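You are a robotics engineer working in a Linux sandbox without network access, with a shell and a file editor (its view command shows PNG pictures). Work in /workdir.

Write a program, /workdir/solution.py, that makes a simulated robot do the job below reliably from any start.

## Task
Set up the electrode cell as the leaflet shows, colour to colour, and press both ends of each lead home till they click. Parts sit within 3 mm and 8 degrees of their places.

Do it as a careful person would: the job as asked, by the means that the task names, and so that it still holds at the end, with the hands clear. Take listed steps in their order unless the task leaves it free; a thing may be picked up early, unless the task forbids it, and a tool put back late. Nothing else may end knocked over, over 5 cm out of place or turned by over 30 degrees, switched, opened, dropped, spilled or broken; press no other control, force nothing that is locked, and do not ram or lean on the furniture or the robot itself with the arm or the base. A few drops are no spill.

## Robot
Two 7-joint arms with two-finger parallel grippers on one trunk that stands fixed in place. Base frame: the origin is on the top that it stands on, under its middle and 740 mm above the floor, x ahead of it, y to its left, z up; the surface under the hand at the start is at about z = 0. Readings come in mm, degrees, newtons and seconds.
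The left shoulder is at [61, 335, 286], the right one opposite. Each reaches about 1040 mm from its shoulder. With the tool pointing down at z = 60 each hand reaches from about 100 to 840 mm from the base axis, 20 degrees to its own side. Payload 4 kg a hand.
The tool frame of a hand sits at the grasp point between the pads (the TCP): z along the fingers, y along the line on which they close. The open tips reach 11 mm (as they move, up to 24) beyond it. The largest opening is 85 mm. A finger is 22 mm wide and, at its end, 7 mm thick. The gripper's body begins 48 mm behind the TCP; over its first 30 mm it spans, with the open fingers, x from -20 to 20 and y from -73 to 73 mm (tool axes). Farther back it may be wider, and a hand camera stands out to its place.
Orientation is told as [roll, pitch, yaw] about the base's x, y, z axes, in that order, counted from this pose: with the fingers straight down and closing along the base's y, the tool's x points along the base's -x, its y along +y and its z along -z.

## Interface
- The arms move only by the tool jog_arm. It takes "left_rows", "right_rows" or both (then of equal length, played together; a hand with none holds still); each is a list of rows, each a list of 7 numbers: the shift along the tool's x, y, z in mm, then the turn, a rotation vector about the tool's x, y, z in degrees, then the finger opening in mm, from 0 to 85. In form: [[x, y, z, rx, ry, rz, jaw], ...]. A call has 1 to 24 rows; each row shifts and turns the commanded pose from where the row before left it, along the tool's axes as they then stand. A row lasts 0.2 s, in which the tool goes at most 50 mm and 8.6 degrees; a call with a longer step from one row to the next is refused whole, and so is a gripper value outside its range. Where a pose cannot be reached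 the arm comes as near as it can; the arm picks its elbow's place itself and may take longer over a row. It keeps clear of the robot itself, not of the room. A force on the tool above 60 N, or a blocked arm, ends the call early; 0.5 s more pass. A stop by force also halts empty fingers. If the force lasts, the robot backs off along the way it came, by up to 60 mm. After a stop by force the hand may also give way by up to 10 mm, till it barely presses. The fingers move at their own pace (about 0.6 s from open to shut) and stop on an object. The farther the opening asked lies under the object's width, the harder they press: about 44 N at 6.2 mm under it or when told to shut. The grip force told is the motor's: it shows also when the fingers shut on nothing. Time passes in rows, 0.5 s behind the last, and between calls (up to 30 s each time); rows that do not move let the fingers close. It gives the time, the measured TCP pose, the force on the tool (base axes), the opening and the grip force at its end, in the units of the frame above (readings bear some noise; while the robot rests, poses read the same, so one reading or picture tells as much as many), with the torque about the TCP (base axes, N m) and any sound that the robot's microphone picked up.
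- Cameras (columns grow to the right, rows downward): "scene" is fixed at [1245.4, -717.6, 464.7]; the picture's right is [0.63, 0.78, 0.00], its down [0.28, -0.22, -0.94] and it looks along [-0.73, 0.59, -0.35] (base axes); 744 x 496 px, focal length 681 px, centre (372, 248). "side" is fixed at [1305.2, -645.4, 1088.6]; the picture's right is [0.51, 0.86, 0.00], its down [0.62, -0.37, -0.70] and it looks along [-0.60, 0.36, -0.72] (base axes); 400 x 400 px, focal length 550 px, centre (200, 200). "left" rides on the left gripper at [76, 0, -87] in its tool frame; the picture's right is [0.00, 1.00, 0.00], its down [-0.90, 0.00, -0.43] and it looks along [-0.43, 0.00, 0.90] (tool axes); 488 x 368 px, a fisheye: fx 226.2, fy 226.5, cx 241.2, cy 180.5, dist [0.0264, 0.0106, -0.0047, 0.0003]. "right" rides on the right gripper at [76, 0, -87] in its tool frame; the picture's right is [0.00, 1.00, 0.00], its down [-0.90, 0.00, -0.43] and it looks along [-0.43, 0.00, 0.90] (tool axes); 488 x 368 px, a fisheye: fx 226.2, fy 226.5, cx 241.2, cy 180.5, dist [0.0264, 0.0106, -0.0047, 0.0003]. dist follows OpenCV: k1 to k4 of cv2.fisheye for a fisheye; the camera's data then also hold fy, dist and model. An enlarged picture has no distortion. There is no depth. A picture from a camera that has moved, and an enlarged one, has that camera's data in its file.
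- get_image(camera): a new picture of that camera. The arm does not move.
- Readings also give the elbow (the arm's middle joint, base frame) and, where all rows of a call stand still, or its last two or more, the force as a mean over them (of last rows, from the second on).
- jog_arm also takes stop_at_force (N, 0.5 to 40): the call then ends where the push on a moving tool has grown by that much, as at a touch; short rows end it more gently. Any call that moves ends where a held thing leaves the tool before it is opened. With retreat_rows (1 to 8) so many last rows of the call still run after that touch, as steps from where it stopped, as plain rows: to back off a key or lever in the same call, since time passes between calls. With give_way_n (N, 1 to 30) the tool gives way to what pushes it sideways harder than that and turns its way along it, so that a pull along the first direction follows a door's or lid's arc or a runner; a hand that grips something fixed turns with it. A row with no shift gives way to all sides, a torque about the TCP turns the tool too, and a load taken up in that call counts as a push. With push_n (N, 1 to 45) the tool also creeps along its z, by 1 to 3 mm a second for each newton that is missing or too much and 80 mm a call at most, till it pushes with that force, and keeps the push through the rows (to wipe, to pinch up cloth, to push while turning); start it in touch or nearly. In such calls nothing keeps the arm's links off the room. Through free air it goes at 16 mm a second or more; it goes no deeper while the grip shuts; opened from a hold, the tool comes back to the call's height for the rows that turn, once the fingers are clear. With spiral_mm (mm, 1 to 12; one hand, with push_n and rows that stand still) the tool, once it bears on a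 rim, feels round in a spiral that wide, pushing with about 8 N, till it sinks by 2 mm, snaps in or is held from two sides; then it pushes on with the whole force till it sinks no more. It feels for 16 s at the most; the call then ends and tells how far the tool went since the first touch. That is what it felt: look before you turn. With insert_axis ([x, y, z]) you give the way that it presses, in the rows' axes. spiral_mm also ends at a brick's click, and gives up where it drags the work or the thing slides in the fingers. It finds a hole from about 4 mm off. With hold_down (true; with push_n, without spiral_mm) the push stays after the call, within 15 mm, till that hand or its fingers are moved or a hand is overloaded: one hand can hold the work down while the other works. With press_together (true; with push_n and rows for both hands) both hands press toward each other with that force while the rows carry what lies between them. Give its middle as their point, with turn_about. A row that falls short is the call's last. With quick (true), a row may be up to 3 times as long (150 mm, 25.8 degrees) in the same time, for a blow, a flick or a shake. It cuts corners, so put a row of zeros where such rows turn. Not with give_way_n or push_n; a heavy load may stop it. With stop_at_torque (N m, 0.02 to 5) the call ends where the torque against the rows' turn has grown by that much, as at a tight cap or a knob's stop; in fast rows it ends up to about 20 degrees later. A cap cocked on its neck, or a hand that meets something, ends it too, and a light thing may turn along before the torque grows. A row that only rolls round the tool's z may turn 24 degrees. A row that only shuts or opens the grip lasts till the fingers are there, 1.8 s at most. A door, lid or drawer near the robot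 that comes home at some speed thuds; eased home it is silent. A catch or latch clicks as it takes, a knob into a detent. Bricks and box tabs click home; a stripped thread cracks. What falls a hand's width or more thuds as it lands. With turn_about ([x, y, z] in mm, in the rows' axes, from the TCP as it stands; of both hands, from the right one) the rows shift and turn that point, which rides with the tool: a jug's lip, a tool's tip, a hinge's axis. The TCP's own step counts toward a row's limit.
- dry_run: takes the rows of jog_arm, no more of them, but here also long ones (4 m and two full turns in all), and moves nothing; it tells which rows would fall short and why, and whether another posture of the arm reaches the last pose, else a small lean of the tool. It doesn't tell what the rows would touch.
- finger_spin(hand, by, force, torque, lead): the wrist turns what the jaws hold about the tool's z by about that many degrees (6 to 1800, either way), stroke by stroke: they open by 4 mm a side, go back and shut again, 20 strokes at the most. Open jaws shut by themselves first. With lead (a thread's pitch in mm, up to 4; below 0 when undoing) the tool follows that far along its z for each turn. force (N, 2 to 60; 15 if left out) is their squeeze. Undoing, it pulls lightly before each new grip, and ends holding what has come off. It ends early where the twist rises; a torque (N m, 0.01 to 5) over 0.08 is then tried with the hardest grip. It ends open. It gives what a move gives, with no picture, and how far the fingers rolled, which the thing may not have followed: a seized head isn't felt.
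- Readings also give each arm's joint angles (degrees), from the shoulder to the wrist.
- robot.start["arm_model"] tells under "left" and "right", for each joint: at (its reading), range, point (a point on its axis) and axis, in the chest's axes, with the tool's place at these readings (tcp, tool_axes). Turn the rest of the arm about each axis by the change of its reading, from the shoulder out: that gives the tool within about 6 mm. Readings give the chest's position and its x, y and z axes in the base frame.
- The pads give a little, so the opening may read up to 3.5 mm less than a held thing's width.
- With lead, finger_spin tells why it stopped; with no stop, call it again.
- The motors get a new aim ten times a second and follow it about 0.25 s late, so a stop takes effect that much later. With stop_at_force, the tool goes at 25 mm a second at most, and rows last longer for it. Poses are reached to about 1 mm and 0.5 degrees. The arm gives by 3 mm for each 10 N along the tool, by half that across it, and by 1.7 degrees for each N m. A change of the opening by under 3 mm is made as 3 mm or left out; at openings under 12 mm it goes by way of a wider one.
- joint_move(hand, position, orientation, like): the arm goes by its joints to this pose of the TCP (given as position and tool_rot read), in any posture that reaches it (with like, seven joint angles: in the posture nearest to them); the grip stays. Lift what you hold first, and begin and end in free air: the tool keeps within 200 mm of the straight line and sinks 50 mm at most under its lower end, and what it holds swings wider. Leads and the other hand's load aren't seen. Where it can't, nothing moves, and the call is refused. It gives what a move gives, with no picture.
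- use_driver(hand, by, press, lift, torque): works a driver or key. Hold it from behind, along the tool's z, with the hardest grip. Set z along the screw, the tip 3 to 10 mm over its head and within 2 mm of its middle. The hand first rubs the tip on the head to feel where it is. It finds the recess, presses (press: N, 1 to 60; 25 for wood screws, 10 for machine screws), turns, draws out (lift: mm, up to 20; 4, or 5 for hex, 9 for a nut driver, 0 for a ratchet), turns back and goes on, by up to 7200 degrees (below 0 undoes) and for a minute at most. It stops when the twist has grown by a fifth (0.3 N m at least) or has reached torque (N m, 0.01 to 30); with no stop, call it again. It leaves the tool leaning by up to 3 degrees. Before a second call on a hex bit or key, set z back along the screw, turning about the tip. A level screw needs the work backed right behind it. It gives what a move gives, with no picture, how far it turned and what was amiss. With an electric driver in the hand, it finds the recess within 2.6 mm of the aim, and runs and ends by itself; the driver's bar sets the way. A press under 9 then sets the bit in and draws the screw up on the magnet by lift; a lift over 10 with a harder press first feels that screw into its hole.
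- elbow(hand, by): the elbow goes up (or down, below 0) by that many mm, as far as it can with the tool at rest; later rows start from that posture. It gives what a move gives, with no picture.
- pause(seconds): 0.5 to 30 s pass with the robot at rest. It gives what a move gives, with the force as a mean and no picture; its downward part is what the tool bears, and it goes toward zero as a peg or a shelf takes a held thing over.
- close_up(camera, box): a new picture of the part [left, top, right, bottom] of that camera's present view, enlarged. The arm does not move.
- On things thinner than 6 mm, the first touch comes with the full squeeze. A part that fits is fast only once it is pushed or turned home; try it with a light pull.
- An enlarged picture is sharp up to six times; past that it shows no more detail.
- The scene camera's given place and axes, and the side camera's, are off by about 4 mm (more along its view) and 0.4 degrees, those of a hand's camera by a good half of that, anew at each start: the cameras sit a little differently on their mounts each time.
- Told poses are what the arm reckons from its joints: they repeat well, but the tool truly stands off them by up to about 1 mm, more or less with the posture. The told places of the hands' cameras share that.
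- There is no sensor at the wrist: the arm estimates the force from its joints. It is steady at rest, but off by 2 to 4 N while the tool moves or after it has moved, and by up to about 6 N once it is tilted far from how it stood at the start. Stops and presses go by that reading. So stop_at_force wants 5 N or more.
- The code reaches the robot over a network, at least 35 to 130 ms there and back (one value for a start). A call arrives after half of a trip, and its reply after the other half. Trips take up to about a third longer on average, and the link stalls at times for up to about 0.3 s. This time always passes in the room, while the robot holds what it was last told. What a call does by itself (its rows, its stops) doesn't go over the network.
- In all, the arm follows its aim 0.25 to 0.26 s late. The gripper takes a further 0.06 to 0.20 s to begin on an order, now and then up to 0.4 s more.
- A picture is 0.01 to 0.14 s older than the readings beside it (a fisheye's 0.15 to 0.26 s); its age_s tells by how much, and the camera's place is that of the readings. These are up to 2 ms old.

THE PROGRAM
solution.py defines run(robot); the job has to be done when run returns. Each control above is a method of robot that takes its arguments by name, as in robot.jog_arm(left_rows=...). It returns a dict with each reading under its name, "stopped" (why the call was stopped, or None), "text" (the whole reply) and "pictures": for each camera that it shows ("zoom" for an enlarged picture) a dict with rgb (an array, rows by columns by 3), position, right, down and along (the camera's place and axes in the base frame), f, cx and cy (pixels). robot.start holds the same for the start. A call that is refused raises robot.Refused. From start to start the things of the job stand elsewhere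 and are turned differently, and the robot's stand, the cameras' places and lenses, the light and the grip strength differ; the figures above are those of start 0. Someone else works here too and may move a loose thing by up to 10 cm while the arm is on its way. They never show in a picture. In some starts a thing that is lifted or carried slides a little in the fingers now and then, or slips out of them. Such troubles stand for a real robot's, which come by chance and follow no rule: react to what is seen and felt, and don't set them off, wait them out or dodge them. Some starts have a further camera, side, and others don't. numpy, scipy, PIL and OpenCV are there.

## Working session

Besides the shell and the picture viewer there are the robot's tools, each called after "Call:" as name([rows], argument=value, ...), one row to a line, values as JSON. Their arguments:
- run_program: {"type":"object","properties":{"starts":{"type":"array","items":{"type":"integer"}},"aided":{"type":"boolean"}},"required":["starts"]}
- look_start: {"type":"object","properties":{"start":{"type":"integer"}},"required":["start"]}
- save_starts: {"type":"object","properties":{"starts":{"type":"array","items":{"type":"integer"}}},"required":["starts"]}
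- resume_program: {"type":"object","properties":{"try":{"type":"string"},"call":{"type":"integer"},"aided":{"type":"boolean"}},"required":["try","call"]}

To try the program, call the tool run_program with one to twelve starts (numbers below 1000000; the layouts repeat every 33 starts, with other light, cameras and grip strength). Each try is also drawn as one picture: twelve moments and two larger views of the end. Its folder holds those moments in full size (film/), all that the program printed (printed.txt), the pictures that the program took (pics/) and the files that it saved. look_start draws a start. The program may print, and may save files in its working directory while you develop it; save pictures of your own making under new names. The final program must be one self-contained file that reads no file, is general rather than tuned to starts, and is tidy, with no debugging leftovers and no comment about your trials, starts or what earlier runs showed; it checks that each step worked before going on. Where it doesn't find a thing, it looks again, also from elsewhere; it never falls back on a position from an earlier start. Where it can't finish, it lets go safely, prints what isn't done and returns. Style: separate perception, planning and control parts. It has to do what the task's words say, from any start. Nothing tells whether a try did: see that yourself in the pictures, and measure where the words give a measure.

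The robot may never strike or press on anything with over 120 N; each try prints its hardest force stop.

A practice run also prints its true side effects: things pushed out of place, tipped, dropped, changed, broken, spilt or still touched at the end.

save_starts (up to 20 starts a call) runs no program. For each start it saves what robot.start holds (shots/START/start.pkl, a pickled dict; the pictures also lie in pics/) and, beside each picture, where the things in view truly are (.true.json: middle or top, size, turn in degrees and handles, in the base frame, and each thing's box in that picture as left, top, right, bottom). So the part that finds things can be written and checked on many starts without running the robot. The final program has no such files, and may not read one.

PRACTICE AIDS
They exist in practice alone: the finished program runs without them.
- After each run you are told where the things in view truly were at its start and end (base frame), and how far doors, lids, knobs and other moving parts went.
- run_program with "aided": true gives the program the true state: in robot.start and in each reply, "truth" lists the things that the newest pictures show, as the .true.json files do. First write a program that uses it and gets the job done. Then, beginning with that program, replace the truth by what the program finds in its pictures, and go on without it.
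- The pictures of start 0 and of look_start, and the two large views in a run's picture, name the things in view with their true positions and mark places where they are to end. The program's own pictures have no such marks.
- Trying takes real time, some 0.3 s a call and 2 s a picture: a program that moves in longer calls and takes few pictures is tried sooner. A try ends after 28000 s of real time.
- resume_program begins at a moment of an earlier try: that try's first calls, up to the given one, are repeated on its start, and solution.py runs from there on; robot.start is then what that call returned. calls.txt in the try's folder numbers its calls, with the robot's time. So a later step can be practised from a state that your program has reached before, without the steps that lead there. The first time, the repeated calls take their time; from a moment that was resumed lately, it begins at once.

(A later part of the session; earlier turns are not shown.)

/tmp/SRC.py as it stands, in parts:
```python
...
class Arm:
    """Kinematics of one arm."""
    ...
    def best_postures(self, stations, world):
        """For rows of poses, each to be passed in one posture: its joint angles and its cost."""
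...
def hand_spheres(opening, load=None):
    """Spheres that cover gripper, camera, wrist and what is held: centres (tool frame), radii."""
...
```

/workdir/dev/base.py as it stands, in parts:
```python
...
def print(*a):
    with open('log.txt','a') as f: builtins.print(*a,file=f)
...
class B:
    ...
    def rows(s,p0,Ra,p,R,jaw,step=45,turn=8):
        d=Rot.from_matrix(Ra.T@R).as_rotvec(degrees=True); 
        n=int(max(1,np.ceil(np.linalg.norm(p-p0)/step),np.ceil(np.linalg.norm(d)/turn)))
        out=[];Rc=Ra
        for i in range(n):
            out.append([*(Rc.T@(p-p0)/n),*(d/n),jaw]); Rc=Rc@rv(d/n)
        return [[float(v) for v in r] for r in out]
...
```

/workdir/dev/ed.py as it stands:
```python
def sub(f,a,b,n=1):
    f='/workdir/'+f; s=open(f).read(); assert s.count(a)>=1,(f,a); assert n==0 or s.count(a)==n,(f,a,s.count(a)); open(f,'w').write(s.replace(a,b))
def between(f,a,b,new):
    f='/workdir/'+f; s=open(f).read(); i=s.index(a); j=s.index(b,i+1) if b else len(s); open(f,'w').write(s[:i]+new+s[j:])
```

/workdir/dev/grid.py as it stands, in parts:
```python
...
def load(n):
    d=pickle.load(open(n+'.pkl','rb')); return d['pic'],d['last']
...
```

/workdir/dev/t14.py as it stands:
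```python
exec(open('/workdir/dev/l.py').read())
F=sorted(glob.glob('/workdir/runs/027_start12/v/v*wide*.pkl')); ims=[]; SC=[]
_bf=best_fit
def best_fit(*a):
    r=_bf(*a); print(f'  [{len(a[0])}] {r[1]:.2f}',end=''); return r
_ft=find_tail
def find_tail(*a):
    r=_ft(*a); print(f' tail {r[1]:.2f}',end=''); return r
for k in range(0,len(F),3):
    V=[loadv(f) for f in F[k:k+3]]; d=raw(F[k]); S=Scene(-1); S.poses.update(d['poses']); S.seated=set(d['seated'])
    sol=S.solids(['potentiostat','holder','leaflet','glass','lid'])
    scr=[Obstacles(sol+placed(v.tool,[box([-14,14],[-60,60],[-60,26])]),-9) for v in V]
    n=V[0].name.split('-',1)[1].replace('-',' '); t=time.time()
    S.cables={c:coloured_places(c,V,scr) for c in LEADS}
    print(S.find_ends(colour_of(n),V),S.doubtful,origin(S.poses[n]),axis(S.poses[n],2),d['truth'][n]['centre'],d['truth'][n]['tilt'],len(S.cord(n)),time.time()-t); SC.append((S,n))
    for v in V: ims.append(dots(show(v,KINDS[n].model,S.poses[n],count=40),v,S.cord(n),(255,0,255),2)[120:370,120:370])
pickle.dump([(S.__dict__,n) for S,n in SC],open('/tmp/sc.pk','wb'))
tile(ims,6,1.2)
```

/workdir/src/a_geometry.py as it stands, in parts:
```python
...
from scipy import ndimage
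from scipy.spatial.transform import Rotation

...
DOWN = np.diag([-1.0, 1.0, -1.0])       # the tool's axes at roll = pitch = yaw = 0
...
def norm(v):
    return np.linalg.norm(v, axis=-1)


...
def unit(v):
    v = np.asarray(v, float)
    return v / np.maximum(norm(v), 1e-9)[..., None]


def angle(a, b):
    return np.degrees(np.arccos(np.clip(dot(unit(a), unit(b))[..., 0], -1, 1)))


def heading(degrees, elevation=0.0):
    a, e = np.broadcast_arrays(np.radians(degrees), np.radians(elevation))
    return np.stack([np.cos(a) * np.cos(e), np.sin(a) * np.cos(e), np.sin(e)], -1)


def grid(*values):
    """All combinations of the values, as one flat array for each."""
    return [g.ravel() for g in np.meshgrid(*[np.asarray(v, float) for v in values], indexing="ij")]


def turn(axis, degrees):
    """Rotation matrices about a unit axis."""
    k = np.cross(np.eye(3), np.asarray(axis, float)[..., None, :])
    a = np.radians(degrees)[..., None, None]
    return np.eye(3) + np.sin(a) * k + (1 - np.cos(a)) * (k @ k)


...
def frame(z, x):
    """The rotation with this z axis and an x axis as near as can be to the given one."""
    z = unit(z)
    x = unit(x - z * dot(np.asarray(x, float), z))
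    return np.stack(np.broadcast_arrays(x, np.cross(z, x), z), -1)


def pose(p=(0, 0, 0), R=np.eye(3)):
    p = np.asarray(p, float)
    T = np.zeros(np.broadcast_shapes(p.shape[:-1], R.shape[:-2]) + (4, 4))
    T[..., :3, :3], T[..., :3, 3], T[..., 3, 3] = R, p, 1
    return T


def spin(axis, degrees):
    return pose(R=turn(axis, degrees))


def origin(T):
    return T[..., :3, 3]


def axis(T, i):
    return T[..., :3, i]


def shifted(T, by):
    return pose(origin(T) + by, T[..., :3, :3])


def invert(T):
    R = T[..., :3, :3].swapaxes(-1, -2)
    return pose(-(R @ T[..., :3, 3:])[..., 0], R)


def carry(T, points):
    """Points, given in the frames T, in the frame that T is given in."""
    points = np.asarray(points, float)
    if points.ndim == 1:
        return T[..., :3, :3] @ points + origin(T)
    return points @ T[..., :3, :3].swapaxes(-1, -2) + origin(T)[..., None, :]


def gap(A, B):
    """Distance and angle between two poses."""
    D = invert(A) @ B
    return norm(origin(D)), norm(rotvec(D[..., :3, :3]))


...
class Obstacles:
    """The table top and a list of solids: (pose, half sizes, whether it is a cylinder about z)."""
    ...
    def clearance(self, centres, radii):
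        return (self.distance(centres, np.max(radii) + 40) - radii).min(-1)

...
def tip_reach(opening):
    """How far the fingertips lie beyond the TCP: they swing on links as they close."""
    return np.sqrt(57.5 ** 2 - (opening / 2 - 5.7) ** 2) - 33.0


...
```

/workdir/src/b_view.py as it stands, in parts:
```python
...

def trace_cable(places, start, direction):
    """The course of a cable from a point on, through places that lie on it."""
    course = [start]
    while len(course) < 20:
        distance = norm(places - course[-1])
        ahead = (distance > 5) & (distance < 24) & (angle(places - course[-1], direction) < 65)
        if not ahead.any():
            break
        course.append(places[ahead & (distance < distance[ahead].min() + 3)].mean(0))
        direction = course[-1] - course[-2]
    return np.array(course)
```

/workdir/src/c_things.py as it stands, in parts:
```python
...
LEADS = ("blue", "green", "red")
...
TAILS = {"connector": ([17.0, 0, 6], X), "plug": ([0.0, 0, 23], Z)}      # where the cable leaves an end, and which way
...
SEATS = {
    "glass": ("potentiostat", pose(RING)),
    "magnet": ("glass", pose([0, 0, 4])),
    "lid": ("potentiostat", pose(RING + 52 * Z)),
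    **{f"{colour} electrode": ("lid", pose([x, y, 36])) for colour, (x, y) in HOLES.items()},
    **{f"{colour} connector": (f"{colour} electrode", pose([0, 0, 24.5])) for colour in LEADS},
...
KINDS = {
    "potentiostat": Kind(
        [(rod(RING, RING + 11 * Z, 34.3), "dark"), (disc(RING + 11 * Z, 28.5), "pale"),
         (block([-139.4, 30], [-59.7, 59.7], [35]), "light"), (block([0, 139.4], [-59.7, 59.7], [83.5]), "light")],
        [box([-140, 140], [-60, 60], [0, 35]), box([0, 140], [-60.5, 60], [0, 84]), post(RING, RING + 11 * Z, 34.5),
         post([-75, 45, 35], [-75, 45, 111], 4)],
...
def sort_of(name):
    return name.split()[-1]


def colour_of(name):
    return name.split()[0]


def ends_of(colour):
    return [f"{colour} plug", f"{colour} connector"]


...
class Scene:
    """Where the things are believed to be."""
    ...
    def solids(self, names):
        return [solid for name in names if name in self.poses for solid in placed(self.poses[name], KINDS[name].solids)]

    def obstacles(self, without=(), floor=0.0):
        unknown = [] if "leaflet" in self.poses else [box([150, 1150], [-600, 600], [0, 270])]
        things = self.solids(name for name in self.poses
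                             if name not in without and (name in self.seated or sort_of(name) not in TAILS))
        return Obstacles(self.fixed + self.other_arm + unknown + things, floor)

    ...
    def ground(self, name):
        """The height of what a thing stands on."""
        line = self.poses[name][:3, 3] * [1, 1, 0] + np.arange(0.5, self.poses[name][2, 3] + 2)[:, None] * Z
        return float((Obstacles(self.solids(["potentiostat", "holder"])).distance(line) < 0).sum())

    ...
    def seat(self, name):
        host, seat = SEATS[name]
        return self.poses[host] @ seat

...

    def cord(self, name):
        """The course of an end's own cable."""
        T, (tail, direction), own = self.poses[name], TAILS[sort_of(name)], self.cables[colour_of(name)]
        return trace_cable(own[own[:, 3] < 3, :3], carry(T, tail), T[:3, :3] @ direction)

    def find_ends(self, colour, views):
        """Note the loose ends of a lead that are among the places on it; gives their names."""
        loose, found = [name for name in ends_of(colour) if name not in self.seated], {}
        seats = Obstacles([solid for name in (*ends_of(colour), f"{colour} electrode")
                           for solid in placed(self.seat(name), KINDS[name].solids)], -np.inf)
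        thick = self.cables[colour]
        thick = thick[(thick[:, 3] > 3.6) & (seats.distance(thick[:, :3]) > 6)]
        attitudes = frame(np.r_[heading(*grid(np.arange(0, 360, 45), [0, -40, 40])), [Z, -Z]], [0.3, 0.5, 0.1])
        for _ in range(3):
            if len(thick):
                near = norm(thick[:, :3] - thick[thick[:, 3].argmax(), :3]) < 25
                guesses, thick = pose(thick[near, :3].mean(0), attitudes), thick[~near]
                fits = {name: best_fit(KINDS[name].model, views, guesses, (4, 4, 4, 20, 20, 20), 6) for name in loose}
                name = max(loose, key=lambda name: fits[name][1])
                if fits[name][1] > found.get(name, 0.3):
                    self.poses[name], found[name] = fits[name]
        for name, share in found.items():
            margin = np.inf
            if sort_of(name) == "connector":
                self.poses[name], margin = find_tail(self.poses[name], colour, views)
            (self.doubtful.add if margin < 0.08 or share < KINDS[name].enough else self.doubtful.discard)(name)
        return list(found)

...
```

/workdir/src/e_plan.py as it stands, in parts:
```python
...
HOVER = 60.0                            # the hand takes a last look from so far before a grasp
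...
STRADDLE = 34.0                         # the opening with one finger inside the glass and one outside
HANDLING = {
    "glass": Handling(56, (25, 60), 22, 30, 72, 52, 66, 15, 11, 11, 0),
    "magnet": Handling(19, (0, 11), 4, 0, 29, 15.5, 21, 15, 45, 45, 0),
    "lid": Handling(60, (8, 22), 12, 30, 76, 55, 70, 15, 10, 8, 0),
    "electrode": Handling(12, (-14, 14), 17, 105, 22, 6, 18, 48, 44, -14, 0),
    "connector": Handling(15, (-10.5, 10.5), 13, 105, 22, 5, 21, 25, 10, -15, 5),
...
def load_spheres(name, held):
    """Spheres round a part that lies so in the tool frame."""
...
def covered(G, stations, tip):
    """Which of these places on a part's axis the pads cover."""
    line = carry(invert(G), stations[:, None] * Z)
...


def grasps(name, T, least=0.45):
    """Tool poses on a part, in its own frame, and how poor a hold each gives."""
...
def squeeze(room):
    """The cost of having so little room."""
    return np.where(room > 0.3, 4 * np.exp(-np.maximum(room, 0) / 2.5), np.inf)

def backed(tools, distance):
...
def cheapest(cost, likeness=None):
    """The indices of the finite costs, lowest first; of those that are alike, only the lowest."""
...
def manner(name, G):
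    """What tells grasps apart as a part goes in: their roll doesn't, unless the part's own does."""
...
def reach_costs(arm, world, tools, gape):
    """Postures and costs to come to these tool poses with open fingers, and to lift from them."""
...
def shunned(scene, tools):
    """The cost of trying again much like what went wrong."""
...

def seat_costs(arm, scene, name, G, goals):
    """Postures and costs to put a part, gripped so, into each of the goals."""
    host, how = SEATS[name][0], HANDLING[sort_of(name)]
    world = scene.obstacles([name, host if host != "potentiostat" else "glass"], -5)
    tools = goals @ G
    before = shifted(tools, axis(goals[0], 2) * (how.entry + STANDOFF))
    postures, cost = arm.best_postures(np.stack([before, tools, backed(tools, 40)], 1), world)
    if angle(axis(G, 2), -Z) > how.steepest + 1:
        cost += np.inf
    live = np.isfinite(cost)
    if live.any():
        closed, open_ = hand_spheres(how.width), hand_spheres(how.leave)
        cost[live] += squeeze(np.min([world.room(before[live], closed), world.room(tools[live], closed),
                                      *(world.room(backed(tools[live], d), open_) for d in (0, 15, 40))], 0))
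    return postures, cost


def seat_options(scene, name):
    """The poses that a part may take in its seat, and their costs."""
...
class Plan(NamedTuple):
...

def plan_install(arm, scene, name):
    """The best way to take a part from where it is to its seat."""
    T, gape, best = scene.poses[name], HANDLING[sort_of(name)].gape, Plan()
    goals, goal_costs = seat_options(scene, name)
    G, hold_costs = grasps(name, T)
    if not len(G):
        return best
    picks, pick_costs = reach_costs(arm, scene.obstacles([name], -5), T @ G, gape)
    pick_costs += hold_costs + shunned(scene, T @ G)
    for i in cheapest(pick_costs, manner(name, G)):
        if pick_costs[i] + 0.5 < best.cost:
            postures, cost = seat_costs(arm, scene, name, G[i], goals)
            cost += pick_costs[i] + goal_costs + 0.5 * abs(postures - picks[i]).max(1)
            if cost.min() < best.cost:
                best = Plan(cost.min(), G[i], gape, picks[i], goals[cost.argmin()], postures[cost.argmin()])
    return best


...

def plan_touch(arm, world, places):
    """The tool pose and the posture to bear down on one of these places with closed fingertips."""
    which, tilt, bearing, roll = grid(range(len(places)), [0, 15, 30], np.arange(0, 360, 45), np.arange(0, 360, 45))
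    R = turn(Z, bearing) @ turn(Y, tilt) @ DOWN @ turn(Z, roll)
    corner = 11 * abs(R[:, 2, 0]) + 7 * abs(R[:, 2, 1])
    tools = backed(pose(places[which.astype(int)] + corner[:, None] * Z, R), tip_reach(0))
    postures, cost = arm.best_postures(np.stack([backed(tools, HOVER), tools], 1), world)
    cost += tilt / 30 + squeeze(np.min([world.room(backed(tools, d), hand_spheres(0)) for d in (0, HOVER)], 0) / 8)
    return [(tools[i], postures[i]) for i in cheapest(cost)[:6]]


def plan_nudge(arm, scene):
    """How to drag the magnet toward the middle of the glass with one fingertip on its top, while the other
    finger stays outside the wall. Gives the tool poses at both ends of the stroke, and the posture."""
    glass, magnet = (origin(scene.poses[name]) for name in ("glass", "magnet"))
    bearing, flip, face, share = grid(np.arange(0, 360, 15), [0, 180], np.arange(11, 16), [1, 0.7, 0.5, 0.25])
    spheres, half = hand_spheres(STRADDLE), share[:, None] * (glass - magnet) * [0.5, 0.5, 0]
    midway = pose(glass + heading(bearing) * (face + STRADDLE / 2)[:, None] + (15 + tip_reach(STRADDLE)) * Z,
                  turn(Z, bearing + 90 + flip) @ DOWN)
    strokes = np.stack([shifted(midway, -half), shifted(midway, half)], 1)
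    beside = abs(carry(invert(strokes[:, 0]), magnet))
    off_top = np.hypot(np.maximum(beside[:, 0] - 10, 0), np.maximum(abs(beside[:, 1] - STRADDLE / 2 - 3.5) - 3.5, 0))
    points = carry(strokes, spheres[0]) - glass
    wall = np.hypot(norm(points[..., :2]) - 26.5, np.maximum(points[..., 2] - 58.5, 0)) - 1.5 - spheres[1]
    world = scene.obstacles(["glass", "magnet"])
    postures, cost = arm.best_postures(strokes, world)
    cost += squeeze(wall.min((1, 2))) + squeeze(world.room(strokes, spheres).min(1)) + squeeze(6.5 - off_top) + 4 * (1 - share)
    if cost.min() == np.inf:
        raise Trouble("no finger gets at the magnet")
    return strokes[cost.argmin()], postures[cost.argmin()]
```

View /tmp/v.png

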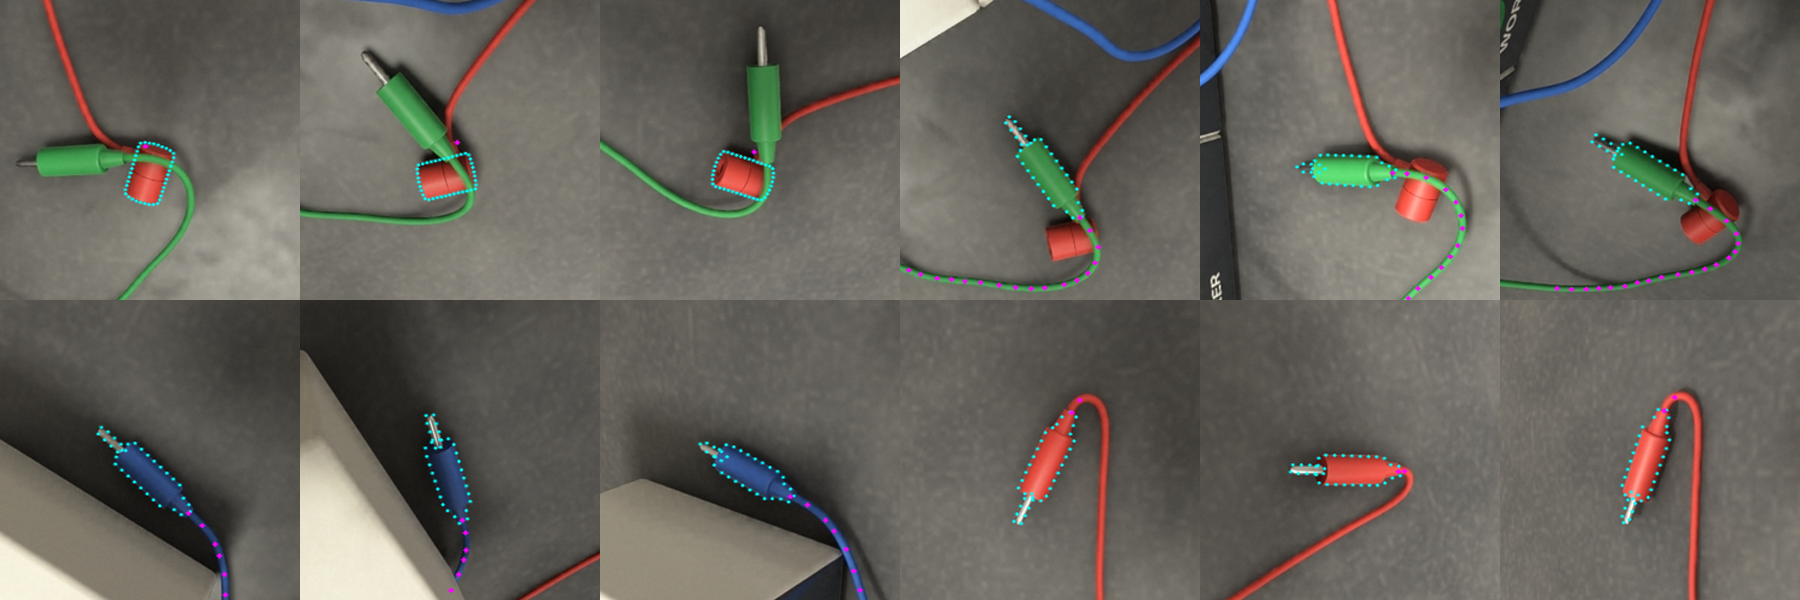

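```bash
cd /workdir; python - <<'E'
exec(open('/workdir/dev/ed.py').read())
between('src/b_view.py','def trace_cable',None,'''def trace_cable(places, start):
    """For places on a cable: its direction there, and about how far along it they lie from a start."""
    places = np.r_[[start], places]
    offsets = places[:, None] - places
    distances = norm(offsets)
    near = offsets * (distances < 9)[..., None]
    directions = np.linalg.eigh(near.swapaxes(1, 2) @ near)[1][..., -1]
    return directions[1:], dijkstra(distances * np.clip(distances / 9, 1, 3), indices=0)[1:]
''')
sub('src/a_geometry.py','from scipy.spatial','from scipy.sparse.csgraph import dijkstra\nfrom scipy.spatial')
f='src/c_things.py'
between(f,'TAILS = ','TABLE = ','TAILS = {"connector": [17.0, 0, 6], "plug": [0.0, 0, 23]}           # where the cable leaves each end of a lead\n')
between(f,'    def cord(self','    def find_ends','''    def cord(self, name):
        """Places on an end's own cable, its direction there, and their distances along it."""
        own = self.cables[colour_of(name)]
        places = own[own[:, 3] < 3, :3]
        return places, *trace_cable(places, carry(self.poses[name], TAILS[sort_of(name)]))

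''')
f='src/e_plan.py'
sub(f,'''def seat_costs(''','''def tangle(tools, gape, strands):
    """The cost of the cables and ends that would get between the open fingers, or under them."""
    local, radii = carry(invert(tools), strands[:, :3]), strands[:, 3]
    behind = tip_reach(gape) + 1 + radii - local[..., 2]
    x, y = abs(local[..., 0]) - radii, abs(local[..., 1]) - radii - gape / 2
    within = (behind > 0) & (x < np.interp(behind, [36, 46], [12, 22]))
    between, under = within & (y < 0), within & (y < np.interp(behind, [0, 8, 38, 48], [8, 14, 15, 36]))
    flat, thick = strands[:, 2] < 4.5, radii > 3.6
    return np.maximum(between * np.where(flat, 4, 14), under * np.where(thick, 10, np.where(flat, 1, 2.5))).max(-1, initial=0)


def pick_costs(arm, scene, name, tools, gape):
    """Postures and costs to take a part from where it is with the hand at these poses."""
    world = scene.obstacles([name], -5)
    postures, cost = reach_costs(arm, world, tools, gape)
    live = np.isfinite(cost)
    lifted = np.min([world.room(shifted(tools[live], height * Z), hand_spheres(gape - 6)) for height in (18, 36, 54)], 0)
    cost[live] += squeeze(lifted + 1) + shunned(scene, tools[live]) + tangle(tools[live], gape, scene.strands(name))
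    return postures, cost


def is_overhung(scene, name):
    """Whether a loose end of a lead would catch on something as it is lifted."""
    if sort_of(name) not in TAILS:
        return False
    spheres = load_spheres(name, scene.poses[name])
    return scene.obstacles([name], -5).clearance(spheres[:, :3] + np.arange(15, 70, 8)[:, None, None] * Z, spheres[:, 3]).min() < -1


def seat_costs(''')
between(f,'def plan_install','def plan_touch','''def plan_seat(arm, scene, name, grasp, posture):
    """The best way for a part that is gripped so to go into its seat, from about this posture."""
    goals, goal_costs = seat_options(scene, name)
    postures, cost = seat_costs(arm, scene, name, grasp, goals)
    cost += goal_costs + 0.5 * abs(postures - posture).max(1)
    return Plan(cost.min(), grasp, HANDLING[sort_of(name)].gape, posture, goals[cost.argmin()], postures[cost.argmin()])


def plan_install(arm, scene, name):
    """The best way to take a part from where it is to its seat."""
    T, best = scene.poses[name], Plan()
    G, hold_costs = grasps(name, T)
    if not len(G) or is_overhung(scene, name):
        return best
    picks, costs = pick_costs(arm, scene, name, T @ G, HANDLING[sort_of(name)].gape)
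    costs += hold_costs
    for i in cheapest(costs, manner(name, G)):
        if costs[i] + 0.5 < best.cost:
            plan = plan_seat(arm, scene, name, G[i], picks[i])
            best = min(best, plan._replace(cost=plan.cost + costs[i]), key=lambda one: one.cost)
    return best


def free_spots(scene, name):
    """Places on the table before the potentiostat to put a part down on, and the cost of how hemmed in they are."""
    x, y = grid(np.arange(-190, 171, 60), [-150, -195, -240])
    places = carry(scene.poses["potentiostat"], np.c_[x, y, 0 * x]) * [1, 1, 0]
    room = Obstacles(scene.obstacles([name]).solids, -np.inf).distance(places + 8 * Z) - KINDS[name].size
    cost = 2 * np.exp(-room / 25)
    for colour in LEADS:
        ends = [origin(scene.poses[end]) * [1, 1, 0] for end in ends_of(colour) if end in scene.poses and end != name]
        if ends:
            cost += 4 * np.exp(-norm(places[:, None] - np.linspace(ends[0], ends[-1], 20)).min(1) / 35)
    return places[room > 10], cost[room > 10]


def handy_poses(arm, scene, name):
    """Poses on the free spots, and the costs of taking a part from them to its seat."""
    T, how, world = scene.poses[name], HANDLING[sort_of(name)], scene.obstacles([name], -5)
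    places, crowding = free_spots(scene, name)
    if abs(T[2, 2]) < 0.7:
        height, R = how.width / 2, frame(axis(T, 2) * [1, 1, 0], axis(T, 0))
    else:
        height, R = T[2, 3] - scene.ground(name), T[:3, :3]
    spot, yaw = grid(range(len(places)), np.arange(0, 360, 30))
    poses = pose(places[spot.astype(int)] + height * Z, turn(Z, yaw) @ R)
    goals, goal_costs = seat_options(scene, name)
    G, hold_costs = grasps(name, pose(height * Z, R))
    kinds = cheapest(hold_costs, manner(name, G))[:60]
    rest = np.array([hold_costs[i] + (seat_costs(arm, scene, name, G[i], goals)[1] + goal_costs).min() for i in kinds])
    cost = np.full(len(poses), np.inf)
    for i in cheapest(rest)[:4 * bool(len(poses))]:
        cost = np.minimum(cost, rest[i] + reach_costs(arm, world, poses @ G[kinds[i]], how.gape)[1])
    return poses, cost + crowding[spot.astype(int)]


def plan_fetch(arm, scene, name):
    """The best way to put a part down where it is handy. For that any hold will do, also one by its
    ends or a skew one, in which the closing fingers turn it. The cost is that of going on from there,
    or that of the grip if it is greater."""
    T, how, world = scene.poses[name], HANDLING[sort_of(name)], scene.obstacles([name], -5)
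    poses, onward = handy_poses(arm, scene, name)
    G, hold_costs = grasps(name, T, 0.2)
    if not len(G) or not np.isfinite(onward).any() or is_overhung(scene, name):
        return Plan()
    poses, onward = poses[np.isfinite(onward)], onward[np.isfinite(onward)]
    distance, degrees = gap(T, poses)
    stations = np.arange(-30.0, 30)
    pads = covered(G, stations, tip_reach(how.width))
    off_middle = abs(pads @ stations) / pads.sum(1)
    holds = [(0, 0)] if abs(T[2, 2]) > 0.7 else [(0, skew) for skew in (0, -15, 15, -30, 30, -45, 45)]
    holds += [(90, skew) for skew in (0, -15, 15, -30, 30) if len(holds) > 1 and sort_of(name) == "connector"]
    best, lowest = Plan(), np.inf
    for across, skew in holds:
        K, gape = spin(T[2, :3], across + skew), how.gape + across / 12 + 32 * np.sin(np.radians(abs(skew)))
        picks, costs = pick_costs(arm, scene, name, T @ K @ G, gape)
        costs += hold_costs + (skew / 22) ** 2 + across / 90 + (off_middle / 2) ** 2 * bool(across or skew)
        costs += squeeze(np.minimum(Obstacles(KINDS[name].solids, -np.inf).room(K @ G, hand_spheres(gape)) + 2,
                                    Obstacles(KINDS[name].solids[1:], -np.inf).room(K @ G, hand_spheres(gape - 7)) + 2))
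        grips = spin(T[2, :3], across) @ G
        for i in cheapest(costs, np.c_[G[:, :3, 2] * 10, G[:, :3, 0]])[:3]:
            if costs[i] + onward.min() < lowest:
                postures, cost = reach_costs(arm, world, poses @ grips[i], gape)
                cost += costs[i] + onward + distance / 250 + degrees / 90 + 0.5 * abs(postures - picks[i]).max(1)
                if cost.min() < lowest:
                    j, lowest = cost.argmin(), cost.min()
                    best = Plan(max(onward[j], costs[i] - 2), K @ G[i], gape, picks[i], poses[j], postures[j])
    return best


class Hoist(NamedTuple):
    """A way to move an end of a lead by its cable."""
    cost: float = np.inf
    tool: np.ndarray = None             # the pose to grip the cable at
    pick_posture: np.ndarray = None
    hang: float = 0.0                   # how far the end dangles below the fingers
    touchdown: np.ndarray = None        # the pose at which it meets the table again
    release: np.ndarray = None          # and the one at which it lies there
    place_posture: np.ndarray = None


def plan_hoist(arm, scene, name):
    """The best way to lift an end that the fingers can't get at, and to lay it out on a free spot."""
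    world, tip = scene.obstacles([name], -5), tip_reach(CORD_GAPE)
    places, directions, lengths = scene.cord(name)
    near = np.flatnonzero((lengths > 10) & (lengths < 150))
    which, tilt, bearing, roll = grid(near[np.argsort(lengths[near])][::2], [0, 20, 40], np.arange(0, 360, 45), np.arange(0, 360, 22.5))
    which, R = which.astype(int), turn(Z, bearing) @ turn(Y, tilt) @ DOWN @ turn(Z, roll)
    askew = abs(directions[which, None] @ R)[:, 0]
    corner = 11 * abs(R[:, 2, 0]) + (CORD_GAPE / 2 + 7) * abs(R[:, 2, 1])
    depth = np.minimum(7.0, (places[which, 2] + 1.5 - corner) / -R[:, 2, 2])
    keep = (askew[:, 1] < 0.4) & (askew[:, 2] < 0.8) & (depth > 1.5) & ((tilt > 0) | (bearing == 0))
    which, tools = which[keep], backed(pose(places[which], R), (tip - depth)[:, None])[keep]
    spots, crowding = free_spots(scene, name)
    if not len(tools) or not len(spots):
        return Hoist()
    strands = np.concatenate([rows[(rows[:, 3] > 3.6) | (colour != colour_of(name))] for colour, rows in scene.cables.items()])
    picks, costs = reach_costs(arm, world, tools, CORD_GAPE)
    costs += (3 * askew[keep, 1] + (7 - depth[keep]) / 4 + lengths[which] / 40 + shunned(scene, tools) + tangle(tools, CORD_GAPE, strands)
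              + squeeze(np.min([world.room(shifted(tools, height * Z), hand_spheres(0)) for height in (20, 40, 60)], 0)))
    spot, yaw = grid(range(len(spots)), np.arange(0, 360, 45))
    spots, crowding = spots[spot.astype(int)], crowding[spot.astype(int)] + 3 * np.exp(-norm(spots - origin(scene.poses[name]))[spot.astype(int)] / 60)
    best = Hoist()
    for i in cheapest(costs)[:4]:
        length, toward_cell = lengths[which[i]] + KINDS[name].size, unit((origin(scene.seat("glass")) - spots) * [1, 1, 0] * [1, 0.2, 0])
        R = turn(Z, yaw) @ tools[i, :3, :3]
        touchdown = pose(spots + (length + KINDS[name].size + tip) * Z, R)
        release = pose(spots + length * toward_cell + (tip + 14) * Z, R)
        postures, cost = arm.best_postures(np.stack([touchdown, release, backed(release, 50)], 1), world)
        cost += (costs[i] + crowding + abs(postures - picks[i]).max(1) + angle(heading(yaw), X) / 90
                 + squeeze(np.min([world.room(T, hand_spheres(CORD_GAPE)) for T in (touchdown, release)], 0) / 4))
        if cost.min() < best.cost:
            j = cost.argmin()
            best = Hoist(cost[j], tools[i], picks[i], length + KINDS[name].size, touchdown[j], release[j], postures[j])
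    return best


''')
sub(f,'HANDLING = {','CORD_GAPE = 16.0                        # the opening to come to a cable with\nHANDLING = {')
sub(f,'''def plan_nudge''','''def plan_press(arm, scene, name):
    """Tool poses and postures to press on an end that is in its seat: on a connector's top, or on the
    shoulder of a plug, with the fingers round its tail."""
    T, world = scene.poses[name], scene.obstacles([name, SEATS[name][0]] if sort_of(name) == "connector" else [name])
    if sort_of(name) == "connector":
        return plan_touch(arm, world, carry(T, 10.5 * Z)[None])
    behind = carry(T, (14 + 11) * Z) + (tip_reach(7) - 8) * Z
    tools = pose(behind, frame(-Z, axis(scene.seat(name), 2) * [[1], [-1]]))
    postures, cost = arm.best_postures(np.stack([backed(tools, HOVER), tools], 1), world)
    return [(tools[i], postures[i]) for i in cheapest(cost)]


def plan_nudge''')
E
cat > dev/t15.py <<'E'
exec(open('/workdir/dev/l.py').read())
st=pickle.load(open('/workdir/shots/12/start.pkl','rb')); arm=Arm(st['arm_model']['right'],pose(st['chest position'],np.array(st['chest axes']).T))
for d,n in pickle.load(open('/tmp/sc.pk','rb')):
    S=Scene(-1); S.__dict__.update(d); t=time.time()
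    p=plan_install(arm,S,n); t1=time.time(); f=plan_fetch(arm,S,n); t2=time.time(); h=plan_hoist(arm,S,n); t3=time.time()
    print(n,f'{p.cost:.1f} {f.cost:.1f} {h.cost:.1f} times {t1-t:.1f} {t2-t1:.1f} {t3-t2:.1f}',*([origin(h.tool),axis(h.tool,2),h.hang,origin(h.touchdown),origin(h.release)] if h.cost<np.inf else []))
E
sed -i 's/,len(S.cord(n))/,S.cord(n)[2].min()/; s/v,S.cord(n),/v,S.cord(n)[0][S.cord(n)[2]<100],/' dev/t14.py; python dev/t14.py; python dev/t15.py
```

```text
  [3] 0.26  [1] 0.63 tail 0.04['red connector'] {'red connector'} [ 516.32 -276.7     7.12] [ 0.95 -0.3   0.05] [517.0, -273.0, 7.0] 90 10.24462938402711 0.9427552223205566
  [3] 0.64['green plug'] set() [ 521.21 -244.85    8.38] [ 0.11 -0.97  0.23] [521.0, -242.0, 8.0] 77 1.6043102846707782 0.6715631484985352
  [3] 0.66['blue plug'] set() [ 691.09 -131.54    5.84] [-0.19 -0.98  0.03] [691.0, -128.0, 6.0] 90 1.3151528306753622 0.5149967670440674
  [3] 0.55  [1] 0.38['red plug'] set() [ 849.46 -197.17    6.48] [ 0.88 -0.47 -0.  ] [847.0, -195.0, 6.0] 90 1.072192622066379 0.5946207046508789
red connector 18.0 9.3 13.0 times 2.0 2.2 0.1 [ 546.86 -246.84   22.95] [ 0.  0. -1.] 115.05260386432552 [ 640.85 -357.99  139.51] [ 548.8  -334.3    38.45]
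green plug 5.5 4.1 5.3 times 0.2 1.3 0.7 [ 445.32 -244.04   27.45] [ 0.  0. -1.] 183.6512024877576 [ 400.85 -358.92  208.11] [ 515.7  -256.85   38.45]
blue plug inf inf 6.2 times 0.0 0.8 0.2 [ 650.87 -208.7    26.87] [ 0.    0.64 -0.77] 117.70825231910062 [ 580.85 -358.22  142.16] [ 498.87 -327.04   38.45]
red plug inf 4.1 8.6 times 0.0 1.0 0.1 [ 752.47 -219.5    22.95] [ 0.  0. -1.] 194.66209409947595 [ 700.85 -357.76  219.12] [ 539.22 -326.34   38.45]
```

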